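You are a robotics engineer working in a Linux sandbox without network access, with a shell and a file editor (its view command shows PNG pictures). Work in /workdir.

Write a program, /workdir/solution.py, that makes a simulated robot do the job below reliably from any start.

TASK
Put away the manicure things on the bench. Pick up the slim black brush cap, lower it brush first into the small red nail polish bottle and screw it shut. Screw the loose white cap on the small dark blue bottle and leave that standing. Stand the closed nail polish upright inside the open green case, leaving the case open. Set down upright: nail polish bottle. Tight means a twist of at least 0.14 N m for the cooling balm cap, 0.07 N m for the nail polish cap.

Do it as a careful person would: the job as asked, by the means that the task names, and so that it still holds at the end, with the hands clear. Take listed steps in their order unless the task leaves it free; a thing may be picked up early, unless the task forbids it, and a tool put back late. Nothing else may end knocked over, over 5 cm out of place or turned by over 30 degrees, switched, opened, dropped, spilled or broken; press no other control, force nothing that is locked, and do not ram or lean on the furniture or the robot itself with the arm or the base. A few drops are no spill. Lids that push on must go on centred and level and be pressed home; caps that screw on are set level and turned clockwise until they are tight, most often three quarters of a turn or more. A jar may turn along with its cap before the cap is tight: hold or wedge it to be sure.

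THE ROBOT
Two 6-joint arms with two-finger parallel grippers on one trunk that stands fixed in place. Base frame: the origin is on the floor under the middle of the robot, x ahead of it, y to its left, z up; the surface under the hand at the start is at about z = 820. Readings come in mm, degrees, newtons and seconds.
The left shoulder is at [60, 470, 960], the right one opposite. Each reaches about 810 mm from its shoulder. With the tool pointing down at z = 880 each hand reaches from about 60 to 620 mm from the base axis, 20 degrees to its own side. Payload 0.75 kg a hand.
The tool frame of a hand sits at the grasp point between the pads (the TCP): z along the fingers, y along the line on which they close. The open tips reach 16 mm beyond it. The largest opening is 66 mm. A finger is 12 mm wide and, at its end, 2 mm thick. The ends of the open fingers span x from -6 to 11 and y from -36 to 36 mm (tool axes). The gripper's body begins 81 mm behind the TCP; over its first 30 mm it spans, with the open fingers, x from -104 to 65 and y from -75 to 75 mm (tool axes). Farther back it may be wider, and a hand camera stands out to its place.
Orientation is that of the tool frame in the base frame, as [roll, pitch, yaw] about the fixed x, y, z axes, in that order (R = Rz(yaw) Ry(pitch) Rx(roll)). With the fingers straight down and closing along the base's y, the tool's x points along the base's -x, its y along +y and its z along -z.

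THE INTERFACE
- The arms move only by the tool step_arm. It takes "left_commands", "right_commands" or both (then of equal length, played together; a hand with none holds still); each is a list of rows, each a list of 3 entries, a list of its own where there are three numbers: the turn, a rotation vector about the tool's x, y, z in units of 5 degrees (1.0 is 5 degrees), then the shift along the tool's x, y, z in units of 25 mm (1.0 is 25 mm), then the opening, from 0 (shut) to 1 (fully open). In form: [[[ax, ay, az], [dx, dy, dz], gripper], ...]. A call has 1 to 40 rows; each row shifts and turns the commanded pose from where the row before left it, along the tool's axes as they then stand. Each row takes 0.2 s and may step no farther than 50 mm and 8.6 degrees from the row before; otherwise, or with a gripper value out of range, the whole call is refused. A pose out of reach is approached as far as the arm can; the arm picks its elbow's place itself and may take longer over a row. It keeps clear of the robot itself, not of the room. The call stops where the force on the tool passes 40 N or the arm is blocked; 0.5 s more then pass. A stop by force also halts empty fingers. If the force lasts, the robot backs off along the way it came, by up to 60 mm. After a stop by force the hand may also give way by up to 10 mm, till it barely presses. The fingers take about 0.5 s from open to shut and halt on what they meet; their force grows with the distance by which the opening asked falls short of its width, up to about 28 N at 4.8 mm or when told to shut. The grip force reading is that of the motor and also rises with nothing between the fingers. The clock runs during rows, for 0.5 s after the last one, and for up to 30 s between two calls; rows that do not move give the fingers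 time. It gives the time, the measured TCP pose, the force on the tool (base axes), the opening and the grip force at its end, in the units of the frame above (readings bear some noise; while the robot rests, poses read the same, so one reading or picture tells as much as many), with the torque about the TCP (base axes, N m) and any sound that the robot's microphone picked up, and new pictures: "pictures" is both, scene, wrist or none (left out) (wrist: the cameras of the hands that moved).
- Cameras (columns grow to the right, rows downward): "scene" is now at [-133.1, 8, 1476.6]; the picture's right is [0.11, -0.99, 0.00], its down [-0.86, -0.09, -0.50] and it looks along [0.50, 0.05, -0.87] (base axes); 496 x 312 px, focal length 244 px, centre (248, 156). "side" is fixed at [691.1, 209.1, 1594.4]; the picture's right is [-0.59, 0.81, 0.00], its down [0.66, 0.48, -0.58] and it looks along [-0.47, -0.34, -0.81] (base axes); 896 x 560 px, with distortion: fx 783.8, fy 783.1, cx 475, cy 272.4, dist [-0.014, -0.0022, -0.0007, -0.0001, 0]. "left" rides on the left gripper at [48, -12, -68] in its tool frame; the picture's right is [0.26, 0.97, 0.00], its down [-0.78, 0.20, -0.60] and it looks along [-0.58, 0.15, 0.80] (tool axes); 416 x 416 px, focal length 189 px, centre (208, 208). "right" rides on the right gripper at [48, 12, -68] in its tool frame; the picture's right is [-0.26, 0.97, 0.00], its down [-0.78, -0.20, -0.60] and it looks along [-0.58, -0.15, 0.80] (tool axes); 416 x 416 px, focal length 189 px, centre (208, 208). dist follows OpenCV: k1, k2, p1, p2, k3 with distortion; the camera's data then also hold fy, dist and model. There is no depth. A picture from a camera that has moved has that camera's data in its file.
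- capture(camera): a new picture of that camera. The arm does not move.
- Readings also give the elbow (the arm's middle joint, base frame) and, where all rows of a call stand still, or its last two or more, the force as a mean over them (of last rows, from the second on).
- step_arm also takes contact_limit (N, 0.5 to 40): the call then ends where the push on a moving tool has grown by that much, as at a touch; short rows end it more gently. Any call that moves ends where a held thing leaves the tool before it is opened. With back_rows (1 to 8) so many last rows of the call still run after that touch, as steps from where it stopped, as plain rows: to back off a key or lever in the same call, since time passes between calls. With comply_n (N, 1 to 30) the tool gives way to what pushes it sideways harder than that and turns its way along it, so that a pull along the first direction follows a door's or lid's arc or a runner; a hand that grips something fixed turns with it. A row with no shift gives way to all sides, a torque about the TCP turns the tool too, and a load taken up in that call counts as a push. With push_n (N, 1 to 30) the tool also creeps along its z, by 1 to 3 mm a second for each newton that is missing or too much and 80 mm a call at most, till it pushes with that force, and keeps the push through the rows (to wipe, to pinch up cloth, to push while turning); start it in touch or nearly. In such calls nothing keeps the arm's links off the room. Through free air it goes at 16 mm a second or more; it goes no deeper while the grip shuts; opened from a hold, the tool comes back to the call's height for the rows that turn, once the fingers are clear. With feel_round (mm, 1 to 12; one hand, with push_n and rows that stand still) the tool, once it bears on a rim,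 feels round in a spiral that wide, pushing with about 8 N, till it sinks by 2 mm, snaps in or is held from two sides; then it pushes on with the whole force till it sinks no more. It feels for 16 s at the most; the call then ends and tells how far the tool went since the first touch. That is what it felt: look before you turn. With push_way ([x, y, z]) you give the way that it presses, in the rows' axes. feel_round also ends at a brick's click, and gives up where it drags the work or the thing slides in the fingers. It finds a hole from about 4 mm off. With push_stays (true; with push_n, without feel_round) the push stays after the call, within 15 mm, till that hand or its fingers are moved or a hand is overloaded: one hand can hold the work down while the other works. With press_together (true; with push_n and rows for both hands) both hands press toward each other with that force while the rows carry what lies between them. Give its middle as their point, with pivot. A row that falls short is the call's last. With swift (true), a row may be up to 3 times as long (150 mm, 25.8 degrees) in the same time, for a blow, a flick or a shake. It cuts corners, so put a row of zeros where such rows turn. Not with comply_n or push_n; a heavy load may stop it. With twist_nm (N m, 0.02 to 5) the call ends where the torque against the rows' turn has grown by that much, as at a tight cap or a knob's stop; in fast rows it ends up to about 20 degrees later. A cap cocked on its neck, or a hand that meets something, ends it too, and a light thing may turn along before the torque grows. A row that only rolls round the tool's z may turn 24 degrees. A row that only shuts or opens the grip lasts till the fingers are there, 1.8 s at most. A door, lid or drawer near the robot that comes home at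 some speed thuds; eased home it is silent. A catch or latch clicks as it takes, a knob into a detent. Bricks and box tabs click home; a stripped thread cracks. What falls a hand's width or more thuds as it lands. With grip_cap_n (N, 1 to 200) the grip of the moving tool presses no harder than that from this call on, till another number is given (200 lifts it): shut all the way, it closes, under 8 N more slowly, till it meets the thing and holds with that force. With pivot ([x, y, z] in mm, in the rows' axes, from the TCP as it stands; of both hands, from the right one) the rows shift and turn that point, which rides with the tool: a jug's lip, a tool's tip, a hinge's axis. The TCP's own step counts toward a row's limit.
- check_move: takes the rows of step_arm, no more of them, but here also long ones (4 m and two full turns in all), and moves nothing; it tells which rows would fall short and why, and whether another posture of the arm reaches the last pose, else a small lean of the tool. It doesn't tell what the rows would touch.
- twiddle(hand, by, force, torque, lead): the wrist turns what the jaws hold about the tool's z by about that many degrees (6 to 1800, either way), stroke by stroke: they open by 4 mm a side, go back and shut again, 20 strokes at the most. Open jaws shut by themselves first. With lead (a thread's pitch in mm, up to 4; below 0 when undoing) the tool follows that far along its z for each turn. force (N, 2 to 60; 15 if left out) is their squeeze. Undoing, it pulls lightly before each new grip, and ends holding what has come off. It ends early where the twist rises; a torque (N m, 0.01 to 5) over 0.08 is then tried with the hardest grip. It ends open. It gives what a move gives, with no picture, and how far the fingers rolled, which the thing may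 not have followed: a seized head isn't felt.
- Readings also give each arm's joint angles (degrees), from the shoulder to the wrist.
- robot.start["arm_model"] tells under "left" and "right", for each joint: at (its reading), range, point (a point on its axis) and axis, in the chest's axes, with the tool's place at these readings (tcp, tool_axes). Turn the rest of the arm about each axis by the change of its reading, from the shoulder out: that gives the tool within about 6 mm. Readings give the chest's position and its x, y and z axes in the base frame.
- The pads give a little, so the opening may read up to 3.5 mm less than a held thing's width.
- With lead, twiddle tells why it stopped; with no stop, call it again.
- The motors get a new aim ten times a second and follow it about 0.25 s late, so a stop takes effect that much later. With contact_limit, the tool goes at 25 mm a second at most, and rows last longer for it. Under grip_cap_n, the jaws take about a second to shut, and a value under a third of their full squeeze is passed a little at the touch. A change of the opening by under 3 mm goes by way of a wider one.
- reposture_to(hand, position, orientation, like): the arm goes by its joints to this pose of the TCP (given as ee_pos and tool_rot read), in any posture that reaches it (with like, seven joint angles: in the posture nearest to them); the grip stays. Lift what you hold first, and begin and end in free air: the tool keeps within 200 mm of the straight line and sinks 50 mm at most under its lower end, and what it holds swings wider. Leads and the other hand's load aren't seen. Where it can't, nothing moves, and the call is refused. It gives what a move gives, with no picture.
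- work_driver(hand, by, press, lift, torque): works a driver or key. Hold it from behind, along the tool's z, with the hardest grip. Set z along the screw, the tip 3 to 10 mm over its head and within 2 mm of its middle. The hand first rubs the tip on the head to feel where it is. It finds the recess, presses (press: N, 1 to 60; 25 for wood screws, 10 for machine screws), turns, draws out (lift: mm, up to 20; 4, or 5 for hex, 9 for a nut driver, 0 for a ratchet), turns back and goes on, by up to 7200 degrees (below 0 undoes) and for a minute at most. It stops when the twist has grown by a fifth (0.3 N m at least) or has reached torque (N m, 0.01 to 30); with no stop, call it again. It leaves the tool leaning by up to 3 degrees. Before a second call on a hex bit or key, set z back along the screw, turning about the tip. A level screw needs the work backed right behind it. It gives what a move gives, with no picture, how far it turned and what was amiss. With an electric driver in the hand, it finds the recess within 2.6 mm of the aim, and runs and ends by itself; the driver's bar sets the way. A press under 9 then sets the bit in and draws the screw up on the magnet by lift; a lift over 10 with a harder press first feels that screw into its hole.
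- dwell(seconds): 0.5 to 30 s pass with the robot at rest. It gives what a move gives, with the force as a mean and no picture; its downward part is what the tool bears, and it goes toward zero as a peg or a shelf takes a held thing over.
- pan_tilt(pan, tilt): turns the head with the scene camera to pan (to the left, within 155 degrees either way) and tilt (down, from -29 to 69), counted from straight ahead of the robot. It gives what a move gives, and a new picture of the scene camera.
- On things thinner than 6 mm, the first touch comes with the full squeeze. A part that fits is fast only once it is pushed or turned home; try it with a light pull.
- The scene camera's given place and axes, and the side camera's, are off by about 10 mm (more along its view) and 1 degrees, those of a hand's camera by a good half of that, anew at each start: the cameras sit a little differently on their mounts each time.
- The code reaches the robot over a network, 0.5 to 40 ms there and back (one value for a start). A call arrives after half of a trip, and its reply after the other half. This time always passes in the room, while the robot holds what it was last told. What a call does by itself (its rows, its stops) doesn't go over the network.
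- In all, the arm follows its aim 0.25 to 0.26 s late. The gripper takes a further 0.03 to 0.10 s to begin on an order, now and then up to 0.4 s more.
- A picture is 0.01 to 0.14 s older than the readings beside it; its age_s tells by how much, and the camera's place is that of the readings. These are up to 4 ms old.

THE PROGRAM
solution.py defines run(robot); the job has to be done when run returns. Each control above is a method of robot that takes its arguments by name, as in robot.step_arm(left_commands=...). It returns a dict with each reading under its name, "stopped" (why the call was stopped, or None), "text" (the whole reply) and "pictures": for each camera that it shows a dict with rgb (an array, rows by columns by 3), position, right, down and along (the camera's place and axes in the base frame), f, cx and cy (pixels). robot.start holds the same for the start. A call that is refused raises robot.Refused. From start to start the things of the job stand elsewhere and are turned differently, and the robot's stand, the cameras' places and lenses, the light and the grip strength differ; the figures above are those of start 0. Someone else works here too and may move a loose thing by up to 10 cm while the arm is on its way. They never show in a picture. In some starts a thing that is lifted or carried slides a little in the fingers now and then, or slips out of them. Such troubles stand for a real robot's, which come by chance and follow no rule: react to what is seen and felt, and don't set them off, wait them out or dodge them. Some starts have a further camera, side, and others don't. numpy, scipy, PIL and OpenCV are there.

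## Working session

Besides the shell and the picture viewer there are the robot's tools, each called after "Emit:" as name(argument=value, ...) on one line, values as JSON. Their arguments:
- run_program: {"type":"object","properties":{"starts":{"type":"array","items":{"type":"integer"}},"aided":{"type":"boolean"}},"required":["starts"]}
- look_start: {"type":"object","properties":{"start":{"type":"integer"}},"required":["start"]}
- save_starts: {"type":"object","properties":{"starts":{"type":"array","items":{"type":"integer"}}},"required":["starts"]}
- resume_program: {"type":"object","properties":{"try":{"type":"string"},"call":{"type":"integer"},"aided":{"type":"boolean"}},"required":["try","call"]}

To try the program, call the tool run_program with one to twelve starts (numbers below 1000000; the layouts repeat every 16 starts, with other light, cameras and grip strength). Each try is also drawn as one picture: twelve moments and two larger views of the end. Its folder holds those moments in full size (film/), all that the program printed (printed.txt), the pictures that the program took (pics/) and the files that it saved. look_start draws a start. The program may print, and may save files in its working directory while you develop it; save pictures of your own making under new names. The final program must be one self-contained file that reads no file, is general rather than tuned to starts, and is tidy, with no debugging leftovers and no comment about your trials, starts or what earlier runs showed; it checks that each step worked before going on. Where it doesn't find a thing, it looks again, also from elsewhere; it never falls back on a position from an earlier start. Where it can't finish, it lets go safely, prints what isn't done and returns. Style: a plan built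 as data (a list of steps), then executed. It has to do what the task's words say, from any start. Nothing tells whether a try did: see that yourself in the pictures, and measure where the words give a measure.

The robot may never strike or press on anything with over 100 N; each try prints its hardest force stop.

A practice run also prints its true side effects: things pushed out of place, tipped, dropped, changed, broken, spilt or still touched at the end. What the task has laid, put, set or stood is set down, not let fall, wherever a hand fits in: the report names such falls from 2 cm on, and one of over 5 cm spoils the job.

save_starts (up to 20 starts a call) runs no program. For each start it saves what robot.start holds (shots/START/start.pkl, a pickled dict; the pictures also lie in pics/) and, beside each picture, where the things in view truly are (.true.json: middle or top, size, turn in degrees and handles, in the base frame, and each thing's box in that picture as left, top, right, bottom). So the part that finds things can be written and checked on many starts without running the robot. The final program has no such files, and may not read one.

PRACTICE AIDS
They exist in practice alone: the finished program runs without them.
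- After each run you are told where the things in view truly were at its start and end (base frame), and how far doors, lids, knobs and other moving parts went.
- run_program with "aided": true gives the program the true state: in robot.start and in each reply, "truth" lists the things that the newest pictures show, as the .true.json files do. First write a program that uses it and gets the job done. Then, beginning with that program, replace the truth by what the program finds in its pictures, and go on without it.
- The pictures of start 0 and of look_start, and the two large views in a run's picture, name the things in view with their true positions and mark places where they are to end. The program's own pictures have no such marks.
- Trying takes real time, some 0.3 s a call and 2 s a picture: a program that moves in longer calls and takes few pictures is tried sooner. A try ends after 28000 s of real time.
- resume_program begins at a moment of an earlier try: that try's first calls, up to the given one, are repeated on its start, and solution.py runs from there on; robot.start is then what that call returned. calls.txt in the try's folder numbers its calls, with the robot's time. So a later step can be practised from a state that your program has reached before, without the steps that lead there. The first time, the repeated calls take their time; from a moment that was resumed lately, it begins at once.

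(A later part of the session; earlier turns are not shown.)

```bash
cd /workdir; cat src/a_geom.py src/b_robot.py src/c_calib.py
```

```text
import collections
import contextlib
import copy
import itertools

import cv2
import numpy as np
from scipy.ndimage import map_coordinates
from scipy.spatial import cKDTree
from scipy.spatial.transform import Rotation

HANDS = ("left", "right")
UP = np.array([0.0, 0.0, 1.0])
DOWN = np.diag([-1.0, 1.0, -1.0])


class Trouble(Exception):
    """A step did not work out."""


# ------------------------------------------------------------------ geometry

def turn(vector):
    """Rotation matrix of a rotation vector in degrees."""
    return cv2.Rodrigues(np.radians(np.asarray(vector, float)))[0]


def turn_of(matrix):
    return Rotation.from_matrix(matrix).as_rotvec(degrees=True)


def yaw(angle):
    return turn([0, 0, angle])


def norm(vector):
    return float(np.linalg.norm(vector))


def unit(vector):
    return np.asarray(vector, float) / (norm(vector) + 1e-12)


def wrap(angle, period=360.0):
    return (angle + period / 2) % period - period / 2


def bearing(vector):
    return float(np.degrees(np.arctan2(vector[1], vector[0])))


def angle_between(a, b):
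    return float(np.degrees(np.arctan2(norm(np.cross(a, b)), np.dot(a, b))))


def swing(a, b):
    """The shortest rotation that takes direction a to direction b."""
    return turn(unit(np.cross(a, b)) * angle_between(a, b))


class Pose:
    """A rigid transform: place p in mm and axes R."""

    def __init__(self, p=(0, 0, 0), R=None):
        self.p = np.array(p, float)
        self.R = np.eye(3) if R is None else np.array(R, float)

    def __matmul__(self, other):
        return Pose(self.p + self.R @ other.p, self.R @ other.R)

    def __call__(self, points):
        return np.asarray(points, float) @ self.R.T + self.p

    def inverse(self):
        return Pose(-self.R.T @ self.p, self.R.T)

    def shifted(self, shift):
        return Pose(self.p + shift, self.R)

    def backed(self, distance):
        return self.shifted(-distance * self.R[:, 2])

    def toward(self, other, part):
        return Pose(self.p + part * (other.p - self.p),
                    self.R @ turn(part * turn_of(self.R.T @ other.R)))


def least_squares(residuals, x, spread, rounds=4, scale=2.0, centre=None):
    """Robust Gauss-Newton fit with a Gaussian prior; gives the fit and its covariance."""
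    x = np.array(x, float)
    spread = np.asarray(spread, float)
    centre = x.copy() if centre is None else centre
    for _ in range(rounds):
        r = residuals(x)
        J = np.stack([(residuals(x + 1e-3 * e) - r) / 1e-3 for e in np.eye(len(x))], 1)
        w = 1 / (1 + (r / scale) ** 2)
        H = J.T @ (J * w[:, None]) + np.diag(spread ** -2)
        x = x - np.linalg.solve(H, J.T @ (w * r) + (x - centre) / spread ** 2)
    return x, np.linalg.inv(H)


# ---------------------------------------------------------------- kinematics

class Chain:
    """The six joints of one arm: waist, shoulder, elbow and a spherical wrist."""

    def __init__(self, model, chest):
        used = [j for j, axis in enumerate(model["axis"]) if norm(axis) > 0.5]
        self.used = used
        points = np.array(model["point"])[used] + chest
        self.limits = np.array(model["range"])[used]
        self.shoulder = points[1]
        self.upper = norm(points[2] - points[1])
        self.fore = norm(points[4] - points[2])
        self.hand = norm(np.array(model["tcp"]) + chest - points[4])
        self.sense = np.sign(model["axis"][used[0]][2])
        rise = (points[2] - points[1])[2] / self.upper
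        ahead = np.cross(model["axis"][used[1]], UP) @ (points[2] - points[1])
        self.crook = np.sign(ahead) * np.degrees(np.arccos(rise)) - model["at"][used[1]]

    def links(self, q):
        """The elbow's place, the wrist's place and the tool's pose at joint angles q."""
        s = self.sense
        R = yaw(s * q[0])
        elbow = self.shoulder + R @ turn([0, q[1] + self.crook, 0])[:, 2] * self.upper
        R = R @ turn([0, q[1] + q[2], 0])
        wrist = elbow + R[:, 2] * self.fore
        R = R @ yaw(s * q[3]) @ turn([0, q[4], 0]) @ yaw(s * q[5])
        return elbow, wrist, Pose(wrist + R[:, 2] * self.hand, R)

    def forward(self, q):
        return self.links(q)[2]

    def stretch(self, pose):
        """How far the wrist is from the arm's full stretch, in mm."""
        return self.upper + self.fore - norm(pose.p - pose.R[:, 2] * self.hand - self.shoulder)

    def inverse(self, pose):
        """Joint angles for a pose, elbow up and wrist bent down."""
        d = pose.p - pose.R[:, 2] * self.hand - self.shoulder
        a, b, c = self.upper, self.fore, min(norm(d), self.upper + self.fore - 0.01)
        heading = bearing(d)
        bend = np.degrees(np.arccos(np.clip((c * c - a * a - b * b) / (2 * a * b), -1, 1)))
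        lean = angle_between(d, UP) - np.degrees(np.arcsin(b * np.sin(np.radians(bend)) / c))
        W = (yaw(heading) @ turn([0, lean + bend, 0])).T @ pose.R
        s = self.sense
        return np.array([s * heading, lean - self.crook, bend + self.crook,
                         s * bearing(W[:, 2]), angle_between(W[:, 2], UP),
                         s * bearing([-W[2, 0], W[2, 1]])])


# ----------------------------------------------------------------- the robot

FULL_OPEN = 66.0
BLOCKED = 10.0  # the cost from which a pose or a way counts as impossible
ROLL_END = 166.0
JOINT_LAG = np.array([0.06, 0.60, 0.20, 0.07, 0.12, 0.15])  # degrees lost to friction
JOINT_FINE = np.array([0.06, 0.06, 0.1, 0.04, 0.04, 0.4])  # degrees not worth a move


class Arm:
    """One arm with its calibration: joint offsets, sag and the hand camera's mount."""

    def __init__(self, hand, start):
        self.hand = hand
        self.side = 1.0 if hand == "left" else -1.0
        self.chain = Chain(start["arm_model"][hand], np.round(start["chest position"]))
        self.errors = np.zeros(len(CALIBRATION_SPREAD))
        self.read(start)
        self.slack = np.zeros(6)
        self.grip = self.width
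        picture = start["pictures"][hand]
        axes = np.c_[picture["right"], picture["down"], picture["along"]]
        camera = Pose(picture["position"], Rotation.from_matrix(axes).as_matrix())
        self.mount = self.chain.forward(self.q).inverse() @ camera

    def read(self, reply):
        axes = Rotation.from_euler("xyz", reply[self.hand + "_tool_rot"], degrees=True)
        self.q = self.chain.inverse(Pose(reply[self.hand + "_ee_pos"], axes.as_matrix()))
        self.width = reply[self.hand + "_width"]
        self.force = np.array(reply.get(self.hand + "_mean force", reply[self.hand + "_force"]))
        self.moment = np.array(reply[self.hand + "_moment"])

    def offsets(self, q, errors=None):
        """What has to be added to the read joint angles q to get the true ones."""
        e = self.errors if errors is None else errors
        fore, hand = np.sin(np.radians([q[1] + q[2], q[1] + q[2] + q[4]]))
        bracket = np.radians(q[5])
        sag = [0, e[12] * np.sin(np.radians(q[1])), e[13] * (fore - 1),
               e[14] * np.sin(bracket), e[15] * hand + e[16] * np.cos(bracket), 0]
        return e[:6] + sag

    def tool_at(self, q, errors=None):
        return self.chain.forward(q + self.offsets(q, errors))

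    def eye(self, errors=None):
        """The camera's pose in the tool frame."""
        e = self.errors if errors is None else errors
        return Pose(self.mount.p + e[6:9], turn(e[9:12]) @ self.mount.R)

    @property
    def pose(self):
        return self.tool_at(self.q)

    @property
    def aim(self):
        """The joint angles that the motors are pulling toward."""
        return self.q + self.slack

    @property
    def roll(self):
        """How far the last joint has turned clockwise."""
        return self.chain.sense * self.q[5]

    @property
    def torque(self):
        """The last motor's clockwise torque, friction included."""
        return -self.moment @ self.chain.forward(self.q).R[:, 2]

    def holds(self, grip):
        return self.grip == 0 and self.width > 0.45 * grip.width

    def joints_for(self, pose):
        """The joint readings at which the tool truly has this pose."""
        q = self.chain.inverse(pose)
        q = q - self.offsets(q - self.errors[:6])
        q[5] = wrap(q[5])
        return q

    def strain(self, pose):
        """How awkward a pose is for the arm: near 0 if easy, BLOCKED or more if out of reach."""
        spare = self.chain.stretch(pose)
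        if not 10 < spare < 400:
            return BLOCKED
        q = self.joints_for(pose)
        low, high = self.chain.limits.T
        if q[4] < 16 or abs(q[3]) > 75 or np.any((q < low + 4) | (q > high - 4)):
            return BLOCKED
        return (max(0, 35 - spare) / 25) ** 2 + 0.4 * (q[3] / 60) ** 2 + (max(0, 35 - q[4]) / 25) ** 2

    def reaches(self, pose):
        return self.strain(pose) < BLOCKED

    def heading(self, place):
        return bearing(np.asarray(place)[:2] - self.chain.shoulder[:2])

    def facing(self, place, lean=0.0, roll=0.0, swerve=0.0):
        """A pose at a place, fingers down, leaning away from the shoulder and rolled clockwise."""
        return Pose(place, yaw(self.heading(place) + swerve) @ turn([0, -lean, 0]) @ DOWN @ yaw(roll))

    def path(self, q, speed, start=None):
        """Joint aims along a straight line from the present aim to q, one for each row."""
        start = self.aim if start is None else start
        plain = np.array([1, 1, 1, 1, 1, 0])
        a, b = self.chain.forward(start * plain), self.chain.forward(q * plain)
        swung, rolled = norm(turn_of(a.R.T @ b.R)), abs(q[5] - start[5])
        rows = int(max(norm(b.p - a.p) / (0.2 * speed), (swung + rolled) / 8.0)) + 1
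        aims = []
        for part in np.arange(1, rows + 1) / rows:
            roll = self.chain.sense * (start[5] + part * (q[5] - start[5]))
            aims.append(self.chain.inverse(a.toward(b, part) @ Pose(R=yaw(roll))))
        return aims

    def path_to(self, q, speed, start=None):
        """Joint aims that end at the readings q, allowing for each joint's friction."""
        way = q - (self.q if start is None else start)
        kept = self.aim if start is None else q
        return self.path(np.where(abs(way) > JOINT_FINE, q + JOINT_LAG * np.sign(way), kept), speed, start)

    def rows(self, aims):
        """Rows for step_arm that pass through these aims, and the slack that they leave in the joints."""
        rows, last, q = [], self.chain.forward(self.aim), self.q
        for aim in aims:
            pose = self.chain.forward(aim)
            step = last.inverse() @ pose
            rows.append([list(turn_of(step.R) / 5), list(step.p / 25),
                         float(np.clip(self.grip / FULL_OPEN, 0, 1))])
            last, q = pose, np.clip(q, aim - JOINT_LAG, aim + JOINT_LAG)
        return rows, aims[-1] - q


class Rig:
    """Both arms, moved in true coordinates."""

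    def __init__(self, robot):
        self.robot = robot
        self.arms = [Arm(hand, robot.start) for hand in HANDS]

    def other(self, arm):
        return self.arms[arm is self.arms[0]]

    def play(self, paths, rest=0, **options):
        """Play joint aims for one or both arms."""
        length = max(len(aims) for aims in paths.values()) + rest
        paths = {arm: arm.rows(aims + [aims[-1]] * (length - len(aims))) for arm, aims in paths.items()}
        for first in range(0, length, 40):
            commands = {arm.hand + "_commands": rows[first:first + 40] for arm, (rows, _) in paths.items()}
            try:
                reply = self.robot.step_arm(**commands, **options)
            except self.robot.Refused as refusal:
                raise Trouble(f"a move was refused: {refusal}")
            for arm in self.arms:
                arm.read(reply)
            for arm, (_, slack) in paths.items():
                arm.slack = slack * (not reply["stopped"])
            if reply["stopped"]:
                raise Trouble("a move was " + reply["stopped"])

    def move(self, goals, speed=120.0, rest=1):
        """Move in a straight line to {arm: pose}."""
        self.play({arm: arm.path_to(arm.joints_for(pose), speed) for arm, pose in goals.items()}, rest)

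    def shift(self, arm, shift, point=(0, 0, 0), level=False, speed=40.0):
        """Shift a point of the tool without turning the aim; if level, the height is left to itself."""
        aim, goal, step = arm.chain.forward(arm.aim), arm.pose(point) + shift, np.zeros(3)
        for _ in range(25):
            q = arm.chain.inverse(aim.shifted(step))
            reached = arm.tool_at(np.clip(arm.q, q - JOINT_LAG, q + JOINT_LAG))
            step += 0.7 * (goal - reached(point)) * [1, 1, not level]
        self.play({arm: arm.path(arm.chain.inverse(aim.shifted(step)), speed)})

    def settle(self, arm, pose, within=0.6, height=1.2, point=(0, 0, 0), speed=50.0, tries=9):
        """Move until a point of the tool lies so near to where the pose puts it, across and in height."""
        bearing_up = arm.force[2]
        for n in range(tries):
            off, askew = pose(point) - arm.pose(point), norm(turn_of(arm.pose.R.T @ pose.R))
            if norm(off) > 40 or askew > (1.2 if n < 2 else 3.0):
                self.move({arm: pose}, speed)
            elif norm(off[:2]) > within or abs(off[2]) > height:
                self.shift(arm, off, point, level=abs(off[2]) < height, speed=speed)
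            else:
                return
            if arm.force[2] > max(bearing_up, 0) + 24:
                self.shift(arm, UP * 6)
                raise Trouble("the hand met something")

    def twist(self, arm, degrees, rest=1, **options):
        """Roll the tool clockwise."""
        rolls = np.linspace(0, degrees, int(degrees / 8) + 2)[1:]
        self.play({arm: [arm.aim + [0, 0, 0, 0, 0, arm.chain.sense * roll] for roll in rolls]}, rest, **options)

    def set_grip(self, arm, width):
        arm.grip = width
        self.play({arm: [arm.aim]}, 3)

    def look(self, arm):
        return View(arm, self.robot.capture(camera=arm.hand)["pictures"][arm.hand])


# --------------------------------------------------- pictures and calibration

# Joint offsets, camera place, camera turn and sag terms: how far each may be off.
CALIBRATION_SPREAD = np.array([1.2, 0.7, 0.7, 3, 2, 4] + [5] * 3 + [0.5] * 3 + [0.3, 0.2, 0.06, 0.2, 0.06])
BENCH_ABOUT = 820.0

# The straight edges of a finger's outline near its tip: x, y beyond the half opening, z.
FINGER_EDGES = np.array([[[13.0, 12.26, -8.46], [8.09, 1.98, 15.54]],
                         [[6.5, 0.17, 15.54], [-1.72, 0.14, 15.54]],
                         [[-1.72, 0.14, 15.54], [-14.51, 3.63, -20.46]]])
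FINGER_BODY = np.array([[8.1, 0, 15.6], [8.1, 2, 15.6], [-1.8, 0, 15.6], [-1.8, 2, 15.6],
                        [17.5, 21.5, -30], [17.5, 4.5, -30], [-18, 4.5, -30], [-18, 21.5, -30],
                        [22, 32, -50], [22, 6.5, -50], [-22, 6.5, -50], [-22, 32, -50]])


def finger(points, side, width):
    return (points + [0, width / 2, 0]) * [1, side, 1]


def sample(image, pixels):
    return map_coordinates(image, [pixels[..., 1], pixels[..., 0]], order=1, mode="nearest")


def find_edges(image, pixels, normals, reach, either_way=False):
    """Along each normal, the nearby place where the image rises most, and that rise."""
    t = np.arange(-reach - 2, reach + 2.01, 0.25)
    values = sample(image, pixels[:, None] + t[:, None] * normals[:, None])
    rise, t = values[:, 8:] - values[:, :-8], t[4:-4]
    rise = abs(rise) if either_way else rise
    best = np.argmax((rise * (1 - 0.3 * abs(t) / reach))[:, 4:-4], 1) + 4
    peak = rise[np.arange(len(pixels)), best]
    weight = np.maximum(rise - 0.5 * peak[:, None], 0) * (abs(np.arange(len(t)) - best[:, None]) <= 7)
    offset = (weight * t).sum(1) / (weight.sum(1) + 1e-9)
    return pixels + normals * offset[:, None], peak


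class View:
    """A picture of a hand camera, balanced so that the bench is white."""

    def __init__(self, arm, picture):
        self.arm, self.q, self.width = arm, arm.q.copy(), arm.width
        self.f = picture["f"]
        self.centre = np.array([picture["cx"], picture["cy"]]) - 0.5
        rgb = np.asarray(picture["rgb"], np.float32)
        self.size = np.array(rgb.shape[1::-1])
        upper = rgb[:rgb.shape[0] // 2].reshape(-1, 3)
        light = upper[upper.mean(1) >= np.percentile(upper.mean(1), 50)]
        self.rgb = rgb / np.median(light, 0)
        self.grey = self.rgb.mean(2)
        self.smooth = cv2.GaussianBlur(self.rgb, (0, 0), 0.8)
        self.tint = np.ptp(self.smooth, axis=2) / (self.grey + 1e-3)
        self.rough = cv2.morphologyEx(self.smooth.mean(2), cv2.MORPH_GRADIENT, np.ones((3, 3)))
        self.bench = (self.grey > 0.45) & (self.tint < 0.2)
        self.glare = np.float32(rgb.min(2) > 249)
        self.update()

    def update(self):
        self.tool = self.arm.tool_at(self.q)
        self.camera = self.tool @ self.arm.eye()
        self.hidden = self.cover([self.tool(finger(FINGER_BODY, side, self.width)) for side in (-1, 1)])
        self.cues, self.masks = {}, {}

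    def cue(self, tone):
        if tone not in self.cues:
            self.cues[tone] = tone.cue(*cv2.split(self.rgb))
        return self.cues[tone]

    def tinted(self, tone):
        if tone not in self.masks:
            self.masks[tone] = tone.test(*cv2.split(self.smooth)) & ~self.hidden
        return self.masks[tone]

    def blobs(self, tone):
        """The pixels that speak for a thing of this tone; a white one is lighter than the bench around it."""
        if not tone.either_way:
            return np.float32(self.tinted(tone))
        blue = self.smooth[..., 2]
        around = cv2.medianBlur(np.uint8(np.clip(blue * 160, 0, 255)), 51) / 160
        return np.float32(self.tinted(tone) * (around > 0.7) * np.clip((blue - around - 0.03) / 0.06, 0, 1))

    def project(self, points, camera=None):
        camera = camera or self.camera
        local = (np.asarray(points) - camera.p) @ camera.R
        return local[..., :2] / np.maximum(local[..., 2:], 1.0) * self.f + self.centre

    def on_level(self, pixels, z, camera=None):
        """Where the rays through these pixels meet the level z."""
        camera = camera or self.camera
        flat = (np.asarray(pixels) - self.centre) / self.f
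        rays = np.concatenate([flat, np.ones(flat.shape[:-1] + (1,))], -1) @ camera.R.T
        return camera.p + rays * (z - camera.p[2]) / np.minimum(rays[..., 2:], -1e-3)

    def inside(self, pixels, margin=2):
        return np.all((pixels > margin) & (pixels < self.size - 1 - margin), -1)

    def shows(self, pixels):
        """Which pixels lie in the picture and clear of the fingers."""
        shown = self.inside(pixels, 4)
        shown[shown] = ~self.hidden[tuple(np.round(pixels[shown]).astype(int).T[::-1])]
        return shown

    def sees(self, point):
        return angle_between(point - self.camera.p, self.camera.R[:, 2]) < 56

    def cover(self, clouds):
        """Mask of what some convex clouds of points hide."""
        mask = np.zeros(self.grey.shape, np.uint8)
        for cloud in clouds:
            if np.min((cloud - self.camera.p) @ self.camera.R[:, 2]) > 5:
                cv2.fillConvexPoly(mask, cv2.convexHull(np.int32(np.round(self.project(cloud)))), 1)
        return cv2.dilate(mask, np.ones((5, 5), np.uint8)) > 0

    def behind(self, clouds):
        """This view with more of it counted as hidden."""
        view = copy.copy(self)
        view.hidden, view.masks = self.hidden | self.cover(clouds), {}
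        return view

    def from_above(self, images, corner, shape, z, step=1.0):
        """Resample images on a level grid; the last result marks the cells that are seen well."""
        x, y = np.meshgrid(corner[0] + step * np.arange(shape[1]), corner[1] + step * np.arange(shape[0]))
        pixels = self.project(np.stack([x, y, np.full_like(x, z)], -1)).astype(np.float32)
        steep = np.hypot(x - self.camera.p[0], y - self.camera.p[1]) < 1.5 * (self.camera.p[2] - z)
        maps = [cv2.remap(np.float32(image), pixels[..., 0], pixels[..., 1], cv2.INTER_LINEAR)
                for image in images]
        return maps + [steep & self.inside(pixels)]


class Grain:
    """The grain of the bench top as one view shows it, at 1 mm a cell."""

    SIZE = 420

    def __init__(self, view, z):
        self.view, self.z = view, z
        self.corner = np.round(view.on_level(view.centre * [1, 0.62], z)[:2]) - self.SIZE // 2
        clean = cv2.erode(np.uint8(view.bench), np.ones((7, 7), np.uint8))
        shade, clean, seen = view.from_above([np.log(view.rgb[..., 1:].mean(2) + 0.02), clean],
                                             self.corner, (self.SIZE,) * 2, z)
        self.valid = np.float32((clean > 0.99) & seen)
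        fine, coarse = (cv2.GaussianBlur(shade * self.valid, (0, 0), s)
                        / (cv2.GaussianBlur(self.valid, (0, 0), s) + 1e-6) for s in (1.2, 4.0))
        self.image = np.clip((fine - coarse) * self.valid, -0.04, 0.04)

    def match(self, other, search, half=16):
        """Pixels of the two views that show the same spots of the bench, or None."""
        dx, dy = (self.corner - other.corner).astype(int)
        wide, found = half + search, []
        for y, x in itertools.product(range(half, self.SIZE - half, 22), repeat=2):
            u, v = x + dx, y + dy
            if min(u, v) < wide or max(u, v) >= self.SIZE - wide:
                continue
            patch = np.s_[y - half:y + half + 1, x - half:x + half + 1]
            if (self.valid[patch].mean() < 0.9
                    or other.valid[v - half:v + half + 1, u - half:u + half + 1].mean() < 0.75):
                continue
            score = cv2.matchTemplate(other.image[v - wide:v + wide + 1, u - wide:u + wide + 1],
                                      self.image[patch], cv2.TM_CCOEFF_NORMED)
            _, best, _, (i, j) = cv2.minMaxLoc(score)
            if best < 0.6 or not (0 < i < 2 * search and 0 < j < 2 * search):
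                continue
            s = score[j - 1:j + 2, i - 1:i + 2].astype(float)
            mixed = (s[2, 2] + s[0, 0] - s[0, 2] - s[2, 0]) / 4
            curve = [[s[1, 2] + s[1, 0] - 2 * best, mixed], [mixed, s[2, 1] + s[0, 1] - 2 * best]]
            if np.linalg.det(curve) > 1e-9:
                fine = -np.linalg.solve(curve, [s[1, 2] - s[1, 0], s[2, 1] - s[0, 1]]) / 2
                found.append([x, y, x + i - search + fine[0], y + j - search + fine[1]])
        if len(found) < 8:
            return None
        found = np.array(found) + np.tile(self.corner, 2)
        _, good = cv2.findHomography(found[:, :2], found[:, 2:], cv2.RANSAC, 1.2)
        if good is None or good.sum() < 8:
            return None
        found = found[good.ravel() > 0]
        z = np.full(len(found), self.z)
        return self.view.project(np.c_[found[:, :2], z]), other.view.project(np.c_[found[:, 2:], z])


def finger_outline(view, eye):
    """Points on the fingers' straight edges (tool frame), their pixels and outward normals."""
    points, normals = [], []
    for side in (-1, 1):
        for a, b in finger(FINGER_EDGES, side, view.width):
            along = unit(np.diff(view.project([a, b], eye), axis=0)[0])
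            parts = np.linspace(0.15, 0.85, 5 if a[2] == b[2] else 10)
            points += [a + part * (b - a) for part in parts]
            normals += [-side * np.array([along[1], -along[0]])] * len(parts)
    return np.array(points), view.project(points, eye), np.array(normals)


class Calibration:
    """Fits both arms' errors and the bench's height to the bench's grain and the fingers' outlines."""

    def __init__(self, arms):
        self.arms = arms
        self.z = BENCH_ABOUT
        self.views, self.matches, self.outlines = [], [], []

    def find_mount(self, arm, views):
        """Place the camera on its hand from pictures of the open, empty fingers."""
        def contrast(shift):
            eye = Pose(arm.mount.p + shift, arm.mount.R)
            total = 0.0
            for view, (points, _, normals) in zip(views, outlines):
                pixels = view.project(points, eye)
                total += np.sum(np.minimum(sample(view.grey, pixels + 3 * normals), 0.6)
                                - np.minimum(sample(view.grey, pixels - 3 * normals), 0.6))
            return total

        outlines = [finger_outline(view, arm.mount) for view in views]
        grid = itertools.product(np.arange(-15, 16, 2.0), np.arange(-14, 15, 2.0), range(-15, 16, 5))
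        arm.errors[6:9] = max(grid, key=contrast)
        for reach in (5, 3, 2):
            edges = [self.finger_edges(view, reach) for view in views]
            arm.errors, _ = least_squares(
                lambda e: np.concatenate([self.finger_misfit(edge, e) for edge in edges]),
                arm.errors, CALIBRATION_SPREAD, centre=np.zeros_like(arm.errors))
        self.outlines += edges

    @staticmethod
    def finger_edges(view, reach):
        points, pixels, normals = finger_outline(view, view.arm.eye())
        found, rise = find_edges(view.grey, pixels, normals, reach)
        good = (rise > 0.25) & (sample(view.grey, found - 2 * normals) < 0.4)
        return view, points[good], found[good], normals[good]

    @staticmethod
    def finger_misfit(edge, errors):
        view, points, found, normals = edge
        return np.sum((view.project(points, view.arm.eye(errors)) - found) * normals, 1) / 0.5

    def add(self, views, searches=(4,)):
        """Match new views with the nearest others and fit everything anew."""
        older, kept = list(self.views), list(self.matches)
        self.views += views
        for search in searches:
            for view in views:
                view.update()
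            spots = np.array([v.on_level(v.centre * [1, 0.6], self.z) for v in self.views])
            pairs = set()
            for i in range(len(older), len(self.views)):
                order = [j for j in np.argsort(np.linalg.norm(spots - spots[i], axis=1)) if j != i]
                across = [j for j in order if self.views[j].arm is not self.views[i].arm]
                pairs |= {(min(i, j), max(i, j)) for j in order[:4] + across[:1]}
            grains = {i: Grain(self.views[i], self.z) for i in set(itertools.chain(*pairs))}
            found = [(self.views[i], self.views[j], grains[i].match(grains[j], search)) for i, j in pairs]
            self.matches = kept + [match for match in found if match[2]]
            self.fit(scale=2.0 if search < 10 else 6.0, rounds=3 if search < 10 else 7)

    def fit(self, scale, rounds):
        n = len(CALIBRATION_SPREAD)

        def misfit(x):
            errors = {arm: x[k * n:(k + 1) * n] for k, arm in enumerate(self.arms)}
            eyes = {arm: arm.eye(e) for arm, e in errors.items()}
            cameras = {v: v.arm.tool_at(v.q, errors[v.arm]) @ eyes[v.arm] for v in self.views}
            parts = [(b.project(a.on_level(in_a, x[-1], cameras[a]), cameras[b]) - in_b).ravel() / 1.5
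                     for a, b, (in_a, in_b) in self.matches]
            return np.concatenate(parts + [self.finger_misfit(e, errors[e[0].arm]) for e in self.outlines])

        x = np.concatenate([arm.errors for arm in self.arms] + [[self.z]])
        x, _ = least_squares(misfit, x, np.r_[CALIBRATION_SPREAD, CALIBRATION_SPREAD, 3.0], rounds, scale,
                             centre=np.r_[np.zeros(2 * n), BENCH_ABOUT])
        for k, arm in enumerate(self.arms):
            arm.errors = x[k * n:(k + 1) * n]
        self.z = x[-1]
        for view in self.views:
            view.update()
```

```bash
cd /workdir; cat src/d_shapes.py src/e_search.py src/f_space.py
```

```text
# -------------------------------------------------------- shapes of the things

# A colour: a test for its pixels, a value that rises across its outline, and the least such rise.
Tone = collections.namedtuple("Tone", "test cue weakest either_way", defaults=[False])

RED = Tone(lambda r, g, b: (r > 1.7 * g + 0.03) & (r > 1.45 * b), lambda r, g, b: g - r, 0.05)
BLUE = Tone(lambda r, g, b: (b > 1.22 * r + 0.02) & (b > 1.12 * g) & (r < 0.7),
            lambda r, g, b: np.minimum(r, b), 0.1)
GREEN = Tone(lambda r, g, b: (g > 1.07 * r) & (g > 1.14 * b) & (r > 0.88 * b),
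             lambda r, g, b: (r + b) / 2 - g, 0.05)
BLACK = Tone(lambda r, g, b: (r + g + b < 1.0) & (abs(r - b) < 0.09) & (abs(r - g) < 0.06),
             lambda r, g, b: (r + g + b) / 3, 0.12)
WHITE = Tone(lambda r, g, b: (g > 0.3) & (abs(r - g) < 0.15 * g) & (b > 0.88 * g) & (b < 1.3 * g),
             lambda r, g, b: (r + g + b) / 3, 0.05, either_way=True)
HOLE = Tone(None, lambda r, g, b: r, 0.12)

CIRCLE = np.array([[np.cos(a), np.sin(a)] for a in np.arange(32) * np.pi / 16])


def subdivide(points, step=4.0):
    """The same polyline with its points at most a step apart."""
    points = np.asarray(points, float)
    pieces = [np.linspace(a, b, int(norm(b - a) / step) + 1, endpoint=False)
              for a, b in zip(points, points[1:])]
    return np.vstack(pieces + [points[-1:]])


def sweep(loop, *profile):
    """The surface made by a loop that is scaled and raised as the (scale, z) pairs tell."""
    size = np.abs(loop).max()
    return np.vstack([np.c_[loop * radius / size, np.full(len(loop), z)]
                      for radius, z in subdivide(np.array(profile) * [size, 1])])


def cushion(half, bulge):
    """A square whose sides bulge outward."""
    t = np.linspace(-1, 1, 9)[:-1]
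    side = np.c_[half - bulge * t * t, (half - bulge) * t]
    return np.vstack([side @ yaw(angle)[:2, :2].T for angle in (0, 90, 180, 270)])


def rounded(a, b, radius):
    """A rectangle with half sides a and b and round corners."""
    loop = radius * CIRCLE + np.sign(CIRCLE[np.arange(32) // 8 * 8 + 4]) * [a - radius, b - radius]
    return subdivide(np.r_[loop, loop[:1]], 5.0)[:-1]


class Shape:
    """A form that stands on z = 0: convex parts and upward rims, each a pair of points and tone.

    It looks the same after a turn by its period, in degrees; that of a round one is 1.
    Glossy sides mirror the bench when seen from above; then only the first part's crown shows.
    """

    def __init__(self, parts, rims=(), period=1, crown=None):
        self.parts, self.rims, self.period = list(parts), list(rims), period
        self.crown = crown or self.parts[0]
        self.points = np.vstack([points for points, _ in parts])
        self.height = self.points[:, 2].max()
        self.radius = np.abs(self.points[:, :2]).max()
        self.middle = UP * self.height / 2

    def topped(self, cap, z):
        """This shape with a cap whose foot is at the height z."""
        def raised(items):
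            return [(points + UP * z, tone) for points, tone in items]
        return Shape(self.parts + raised(cap.parts), raised(cap.rims), self.period, self.crown)


SQUARE, OBLONG = cushion(13.1, 2.4), rounded(49.7, 34, 17)
LID_HINGE = Pose([0, 34, 37.7], turn([-120, 0, 0])) @ Pose([0, -34, 0])
POLISH = Shape([(sweep(SQUARE, (0.92, 0), (1, 2), (1, 31), (0.86, 33), (0.3, 35.5)), RED)],
               [(sweep(SQUARE, (0.3, 35.5)), HOLE)], period=90)
BRUSH = Shape([(sweep(CIRCLE, (7.3, 28.3), (7.3, 58.2), (6.2, 59.7)), BLACK),
               (sweep(CIRCLE[::4], (1.5, 0), (1.7, 9)), RED)])
BALM = Shape([(sweep(CIRCLE, (15, 0), (15.4, 2), (15.5, 34.5), (9.6, 45.6)), BLUE),
              (sweep(CIRCLE, (8.4, 50.4), (8.4, 67.8)), BLUE)],
             crown=(sweep(CIRCLE, (15.5, 34.5), (9.6, 45.6)), BLUE))
BALM_CAP = Shape([(sweep(CIRCLE, (11.45, 0), (11.45, 17.4)), WHITE)], [(sweep(CIRCLE, (11.45, 17.4)), WHITE)])
CASE = Shape([(sweep(OBLONG, (1, 0), (1, 35.7)), GREEN),
              (LID_HINGE(sweep(OBLONG, (1, -1.3), (1, 2.3), (0.05, 2.3))), GREEN)], period=360)


# --------------------------------------------------- fitting shapes to pictures

class Sighting:
    """How a shape at a pose should look in a view, and the edges found along that outline."""

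    def __init__(self, shape, pose, view, reach):
        self.view, self.tried, self.hulls = view, 0, []
        eye = pose.inverse()(view.camera.p)
        core = shape.crown if angle_between(eye - shape.middle, UP) < 31 else shape.parts[0]
        rims = [(points, tone) for points, tone in shape.rims if points[0, 2] < eye[2] - 10]
        for points, tone in [core] + shape.parts[1:] + rims:
            pixels = np.float32(view.project(pose(points)))
            order = cv2.convexHull(pixels, returnPoints=False).ravel()
            self.hulls.append((points[order], pixels[order], tone))
        del self.hulls[len(self.hulls) * int(view.sees(pose(shape.middle))):]
        self.parts = self.hulls[:len(shape.parts)]
        found = [[np.zeros((0, n))] for n in (3, 2, 2)]
        for k, (corners, pixels, tone) in enumerate(self.hulls):
            points, normals = self.along(corners, pixels)
            spots = view.project(pose(points))
            keep = view.shows(spots)
            if tone.either_way:
                keep &= sample(view.glare, spots + 3 * normals) < 0.5
            for j, (_, other, _) in enumerate(self.parts):
                if j != k < len(self.parts):
                    keep &= [cv2.pointPolygonTest(other, spot, True) < -1.5 for spot in spots.tolist()]
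            if keep.any():
                edges, rise = find_edges(view.cue(tone), spots[keep], normals[keep], reach, tone.either_way)
                for column, values in zip(found, (points[keep], edges, normals[keep])):
                    column.append(values[rise > tone.weakest])
                self.tried += keep.sum()
        self.points, self.edges, self.normals = map(np.vstack, found)

    @staticmethod
    def along(corners, pixels):
        """Points about two pixels apart along a hull, and its outward normals there."""
        steps = np.roll(pixels, -1, 0) - pixels
        lengths = np.linalg.norm(steps, axis=1) + 1e-6
        ends = np.r_[0, np.cumsum(lengths)]
        at = np.linspace(0.1, ends[-1], int(np.clip(ends[-1] / 2, 8, 90)), endpoint=False)
        i = np.clip(np.searchsorted(ends, at) - 1, 0, len(steps) - 1)
        part = ((at - ends[i]) / lengths[i])[:, None]
        points = corners[i] + part * (np.roll(corners, -1, 0)[i] - corners[i])
        return points, steps[i][:, ::-1] * [1, -1] / lengths[i][:, None]

    def misfit(self, pose):
        return np.sum((self.view.project(pose(self.points)) - self.edges) * self.normals, 1)

    def colour_share(self):
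        """How much of what lies inside the outline has the shape's colours."""
        right, whole = np.zeros((2,) + self.view.grey.shape, bool)
        for _, pixels, tone in self.parts:
            inside = cv2.fillConvexPoly(np.zeros(whole.shape, np.uint8), np.int32(np.round(pixels)), 1) > 0
            whole |= inside & ~self.view.hidden
            right |= inside & self.view.tinted(tone)
        return right.sum() / (whole.sum() + 1)


def fit_shape(shape, views, pose, spread, reaches=(6, 3, 2), axes=np.eye(3)):
    """Fit a shape's pose to its outline in some views, and score how well they bear it out (0 to 1).

    The spread tells how far it may shift along and turn about the given axes.
    """
    spread = np.array(spread, float)
    if shape.period == 1:
        spread[3:] *= abs(pose.R[:, 2] @ axes) < 0.95
    free, middle = np.flatnonzero(spread), pose(shape.middle)

    def posed(x):
        change = np.zeros(6)
        change[free] = x
        R = turn(axes @ change[3:]) @ pose.R
        return Pose(middle + axes @ change[:3] - R @ shape.middle, R)

    def misfit(x):
        at = posed(x)
        return np.concatenate([sighting.misfit(at) for sighting in sightings]) / 0.6

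    x = np.zeros(len(free))
    for reach in reaches:
        sightings = [Sighting(shape, posed(x), view, reach) for view in views]
        if sum(len(sighting.points) for sighting in sightings) < 10:
            return pose, 0.0
        x, _ = least_squares(misfit, x, spread[free], 3, scale=reach / 2, centre=np.zeros(len(free)))
    scores = sorted((np.sum(abs(s.misfit(posed(x))) < 1) / max(s.tried, 24) * min(1, s.colour_share() / 0.45),
                     min(s.tried, 60)) for s in sightings if s.tried)
    values, weights = np.transpose(scores[len(scores) // 3:])
    return posed(x), float(values @ weights / weights.sum())


def best_fit(shape, views, starts, spread, axes=np.eye(3), tie=0.03):
    """The best of the fits from several starting poses; an earlier start wins a near tie."""
    fits = [fit_shape(shape, views, start, spread, (7, 4, 2), axes) for start in starts]
    top = max(score for _, score in fits)
    return next(fit for fit in fits if fit[1] >= top - tie)


def better(*fits):
    return max(fits, key=lambda fit: fit[1])


# ------------------------------------------------------- searching the bench

ON_BENCH = [10, 10, 0, 0, 0, 15]  # how far a resting thing's fit may shift and turn
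SEEN, SURE = 0.45, 0.7  # the scores from which a fit counts as the thing, and beyond doubt


def best_views(views, point, count=4):
    """The nearest views that show a point."""
    showing = [view for view in views if view.sees(point) and view.shows(view.project([point]))[0]]
    return sorted(showing, key=lambda view: norm(view.camera.p - point))[:count]


def likely_places(views, tone, size, z):
    """Places on the level z where the views agree on a blob of this tone and size, best first."""
    corner, cells, step = np.array([200.0, -500.0]), (334, 160), 3.0
    votes, seen = np.zeros((2,) + cells, np.float32)
    for view in views:
        blob, hidden, near = view.from_above([view.blobs(tone), view.hidden], corner, cells, z, step)
        votes += blob * near
        seen += near * (1 - hidden)
    votes /= np.maximum(seen, 1)
    fine, middle, wide = (cv2.GaussianBlur(votes, (0, 0), size / step * scale) for scale in (0.5, 1.3, 3.5))
    blobs = fine - middle
    rows, columns = np.nonzero((blobs == cv2.dilate(blobs, np.ones((7, 7)))) & (blobs > 0.02) & (wide < 0.3))
    order = np.argsort(-blobs[rows, columns])
    return [np.r_[corner + step * np.array([columns[i], rows[i]]), z] for i in order]


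def overlap_fits(shape, views, rests):
    """Shift each resting pose to where its outline encloses most of its colour and least else; the best come first."""
    steps = np.linspace(-0.7, 0.7, 7) * shape.radius
    starts = [rest.shifted([x, y, 0]) for rest in rests for x in steps for y in steps]
    parts = [points[::7] for points, tone in shape.parts if tone is shape.parts[0][1]]
    gains = np.zeros(len(starts))
    for view in views:
        worth = ((2 * view.blobs(shape.parts[0][1]) - 1) * ~view.hidden)[::4, ::4]
        weight = norm(view.camera.p - rests[0](shape.middle)) ** 2
        for i, start in enumerate(starts):
            inside = np.zeros(worth.shape, np.uint8)
            for points in parts:
                cv2.fillConvexPoly(inside, cv2.convexHull(np.int32(view.project(start(points)) * 4)), 1, shift=4)
            gains[i] += weight * np.sum(worth * inside)
    gains = gains.reshape(len(rests), -1)
    return [starts[i * gains.shape[1] + gains[i].argmax()] for i in np.argsort(-gains.max(1))]


def find(shape, views, bench, fallen=False, near=None, within=300):
    """Search some views for a shape that stands on the bench, or lies on it; gives its pose and score."""
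    core, tone = shape.parts[0]
    middle = UP * (core[:, 2].min() + core[:, 2].max()) / 2
    if fallen:
        rests = [Pose(UP * shape.radius, yaw(angle) @ turn([0, 90, 0])) for angle in range(0, 360, 20)]
    else:
        rests = [Pose(R=yaw(angle)) for angle in range(0, shape.period, 15)]
    level = rests[0](middle)[2] * (1 + tone.either_way)
    places = likely_places(views, tone, shape.radius, bench + level)
    places = [place for place in places if near is None or norm((place - near)[:2]) < within]
    best = None, 0.0
    for place in places[:5]:
        nearest = best_views(views, place)
        starts = [rest.shifted(np.r_[(place - rest(middle))[:2], bench]) for rest in rests]
        if len(starts) > 6 and nearest:
            starts = overlap_fits(shape, nearest, starts)[:4]
        fits = [fit_shape(shape, nearest[:3], start, ON_BENCH, (7, 4)) for start in starts]
        fit = fit_shape(shape, nearest, better(*fits)[0], ON_BENCH, (3, 2))
        best = better(best, fit)
        if best[1] > SURE:
            break
    return best


def clutter_cells(views, bench, things, step=6.0):
    """The spots of the bench that are taken by anything but the job's things."""
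    corner, cells = np.array([280.0, -500.0]), (168, 72)
    bare, seen = np.zeros((2,) + cells)
    for view in views:
        known = view.hidden | view.cover([thing.pose(thing.shape.points) for thing in things])
        known = cv2.dilate(np.uint8(known), np.ones((5, 5)))
        plain = cv2.morphologyEx(np.uint8((view.grey > 0.72) & (view.tint < 0.12) & (view.rough < 0.08)),
                                 cv2.MORPH_OPEN, np.ones((7, 7)))
        plain, known, near = view.from_above([plain, known], corner, cells, bench + 3, step)
        bare += plain * near * (known == 0)
        seen += near * (known == 0)
    taken = np.uint8((seen >= 2) & (bare < np.minimum(1.5, 0.3 * seen)))
    count, labels = cv2.connectedComponents(taken)
    own = cKDTree(np.vstack([thing.pose(thing.shape.points)[:, :2] for thing in things]))
    patches = [corner + step * np.argwhere(labels == label)[:, ::-1] for label in range(1, count)]
    patches = [patch for patch in patches if len(patch) >= 6 and own.query(patch)[0].max() > 48]
    spots = np.vstack(patches + [corner])
    return spots[own.query(spots)[0] > 16]


# ------------------------------------------------------------- keeping clear

LOW_CLUTTER, TALL_CLUTTER = 92.0, 185.0  # other things surely reach the first height and may reach the second


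def box(x, y, z, step=12.0):
    """Points on the faces of a box."""
    axes = [np.linspace(low, high, int((high - low) / step) + 2) for low, high in (x, y, z)]
    grid = np.array(list(itertools.product(*axes)))
    return grid[np.any((grid == grid.min(0)) | (grid == grid.max(0)), 1)]


PALM = np.vstack([box((-106, -25), (-30, 30), (-124, -85)), box((-25, 25), (-75, 75), (-111, -81)),
                  box((33, 65), (-30, 30), (-111, -52)), box((-40, 40), (-40, 40), (-220, -111), 20)])
FINGER = np.vstack([subdivide([[tip, y * 2, 15.6], [x * 18, 4.5 + y * 17, -30], [x * 22, 6.5 + y * 35, -81]], 6)
                    for x, tip in ((-1, -1.8), (0, 3.1), (1, 8.1)) for y in (0, 1)])


class Body:
    """A hand and its load as points in the tool frame, with the gaps they keep to things and to the bench."""

    def __init__(self, width, load=np.zeros((0, 3))):
        fingers = np.vstack([finger(FINGER, side, width) for side in (-1, 1)])
        self.points = np.vstack([PALM, fingers, load])
        self.gaps = np.r_[np.full(len(PALM), 11.0), 4.5 - fingers[:, 2] / 16, np.full(len(load), 4.0)]
        self.floors = np.r_[np.full(len(PALM), 10.0), np.full(len(fingers), 1.0), np.full(len(load), -9.0)]


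class Space:
    """What a hand has to keep clear of: the bench, the clutter on it and some clouds of points."""

    def __init__(self, bench, clutter, clouds):
        self.bench, self.clutter, self.solids = bench, cKDTree(clutter), cKDTree(np.vstack(clouds))

    def risk(self, body, pose, comfort=14.0):
        """0 where a body has room, 1 where it barely has, BLOCKED or more where it may touch."""
        points = pose(body.points)
        heights = points[:, 2] - self.bench
        beside = self.clutter.query(points[:, :2], distance_upper_bound=40)[0] - body.gaps
        apart = self.solids.query(points, distance_upper_bound=40)[0] - body.gaps
        room = min(apart.min(), np.min(beside[heights < LOW_CLUTTER], initial=40))
        depth = max(-room, np.max(body.floors - heights))
        if depth > 0:
            return BLOCKED + depth
        lowest = np.min(heights[beside < 3], initial=TALL_CLUTTER)
        return max(0, 1 - room / comfort) ** 2 + 3 * np.sqrt((TALL_CLUTTER - lowest) / (TALL_CLUTTER - LOW_CLUTTER))

    def room(self, places):
        """How far places on the bench lie from everything else."""
        low = self.solids.data[self.solids.data[:, 2] < self.bench + 110, :2]
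        return cKDTree(np.vstack([low, self.clutter.data])).query(np.asarray(places)[..., :2])[0]


def cheapest(options, further, limit=BLOCKED):
    """Of (cost, option) pairs, the one that is cheapest once further(option) is added; or (limit, None)."""
    best = limit, None
    for cost, option in sorted(options, key=lambda pair: pair[0]):
        if cost >= best[0] - 0.03:
            break
        best = min(best, (cost + further(option), option), key=lambda pair: pair[0])
    return best
```

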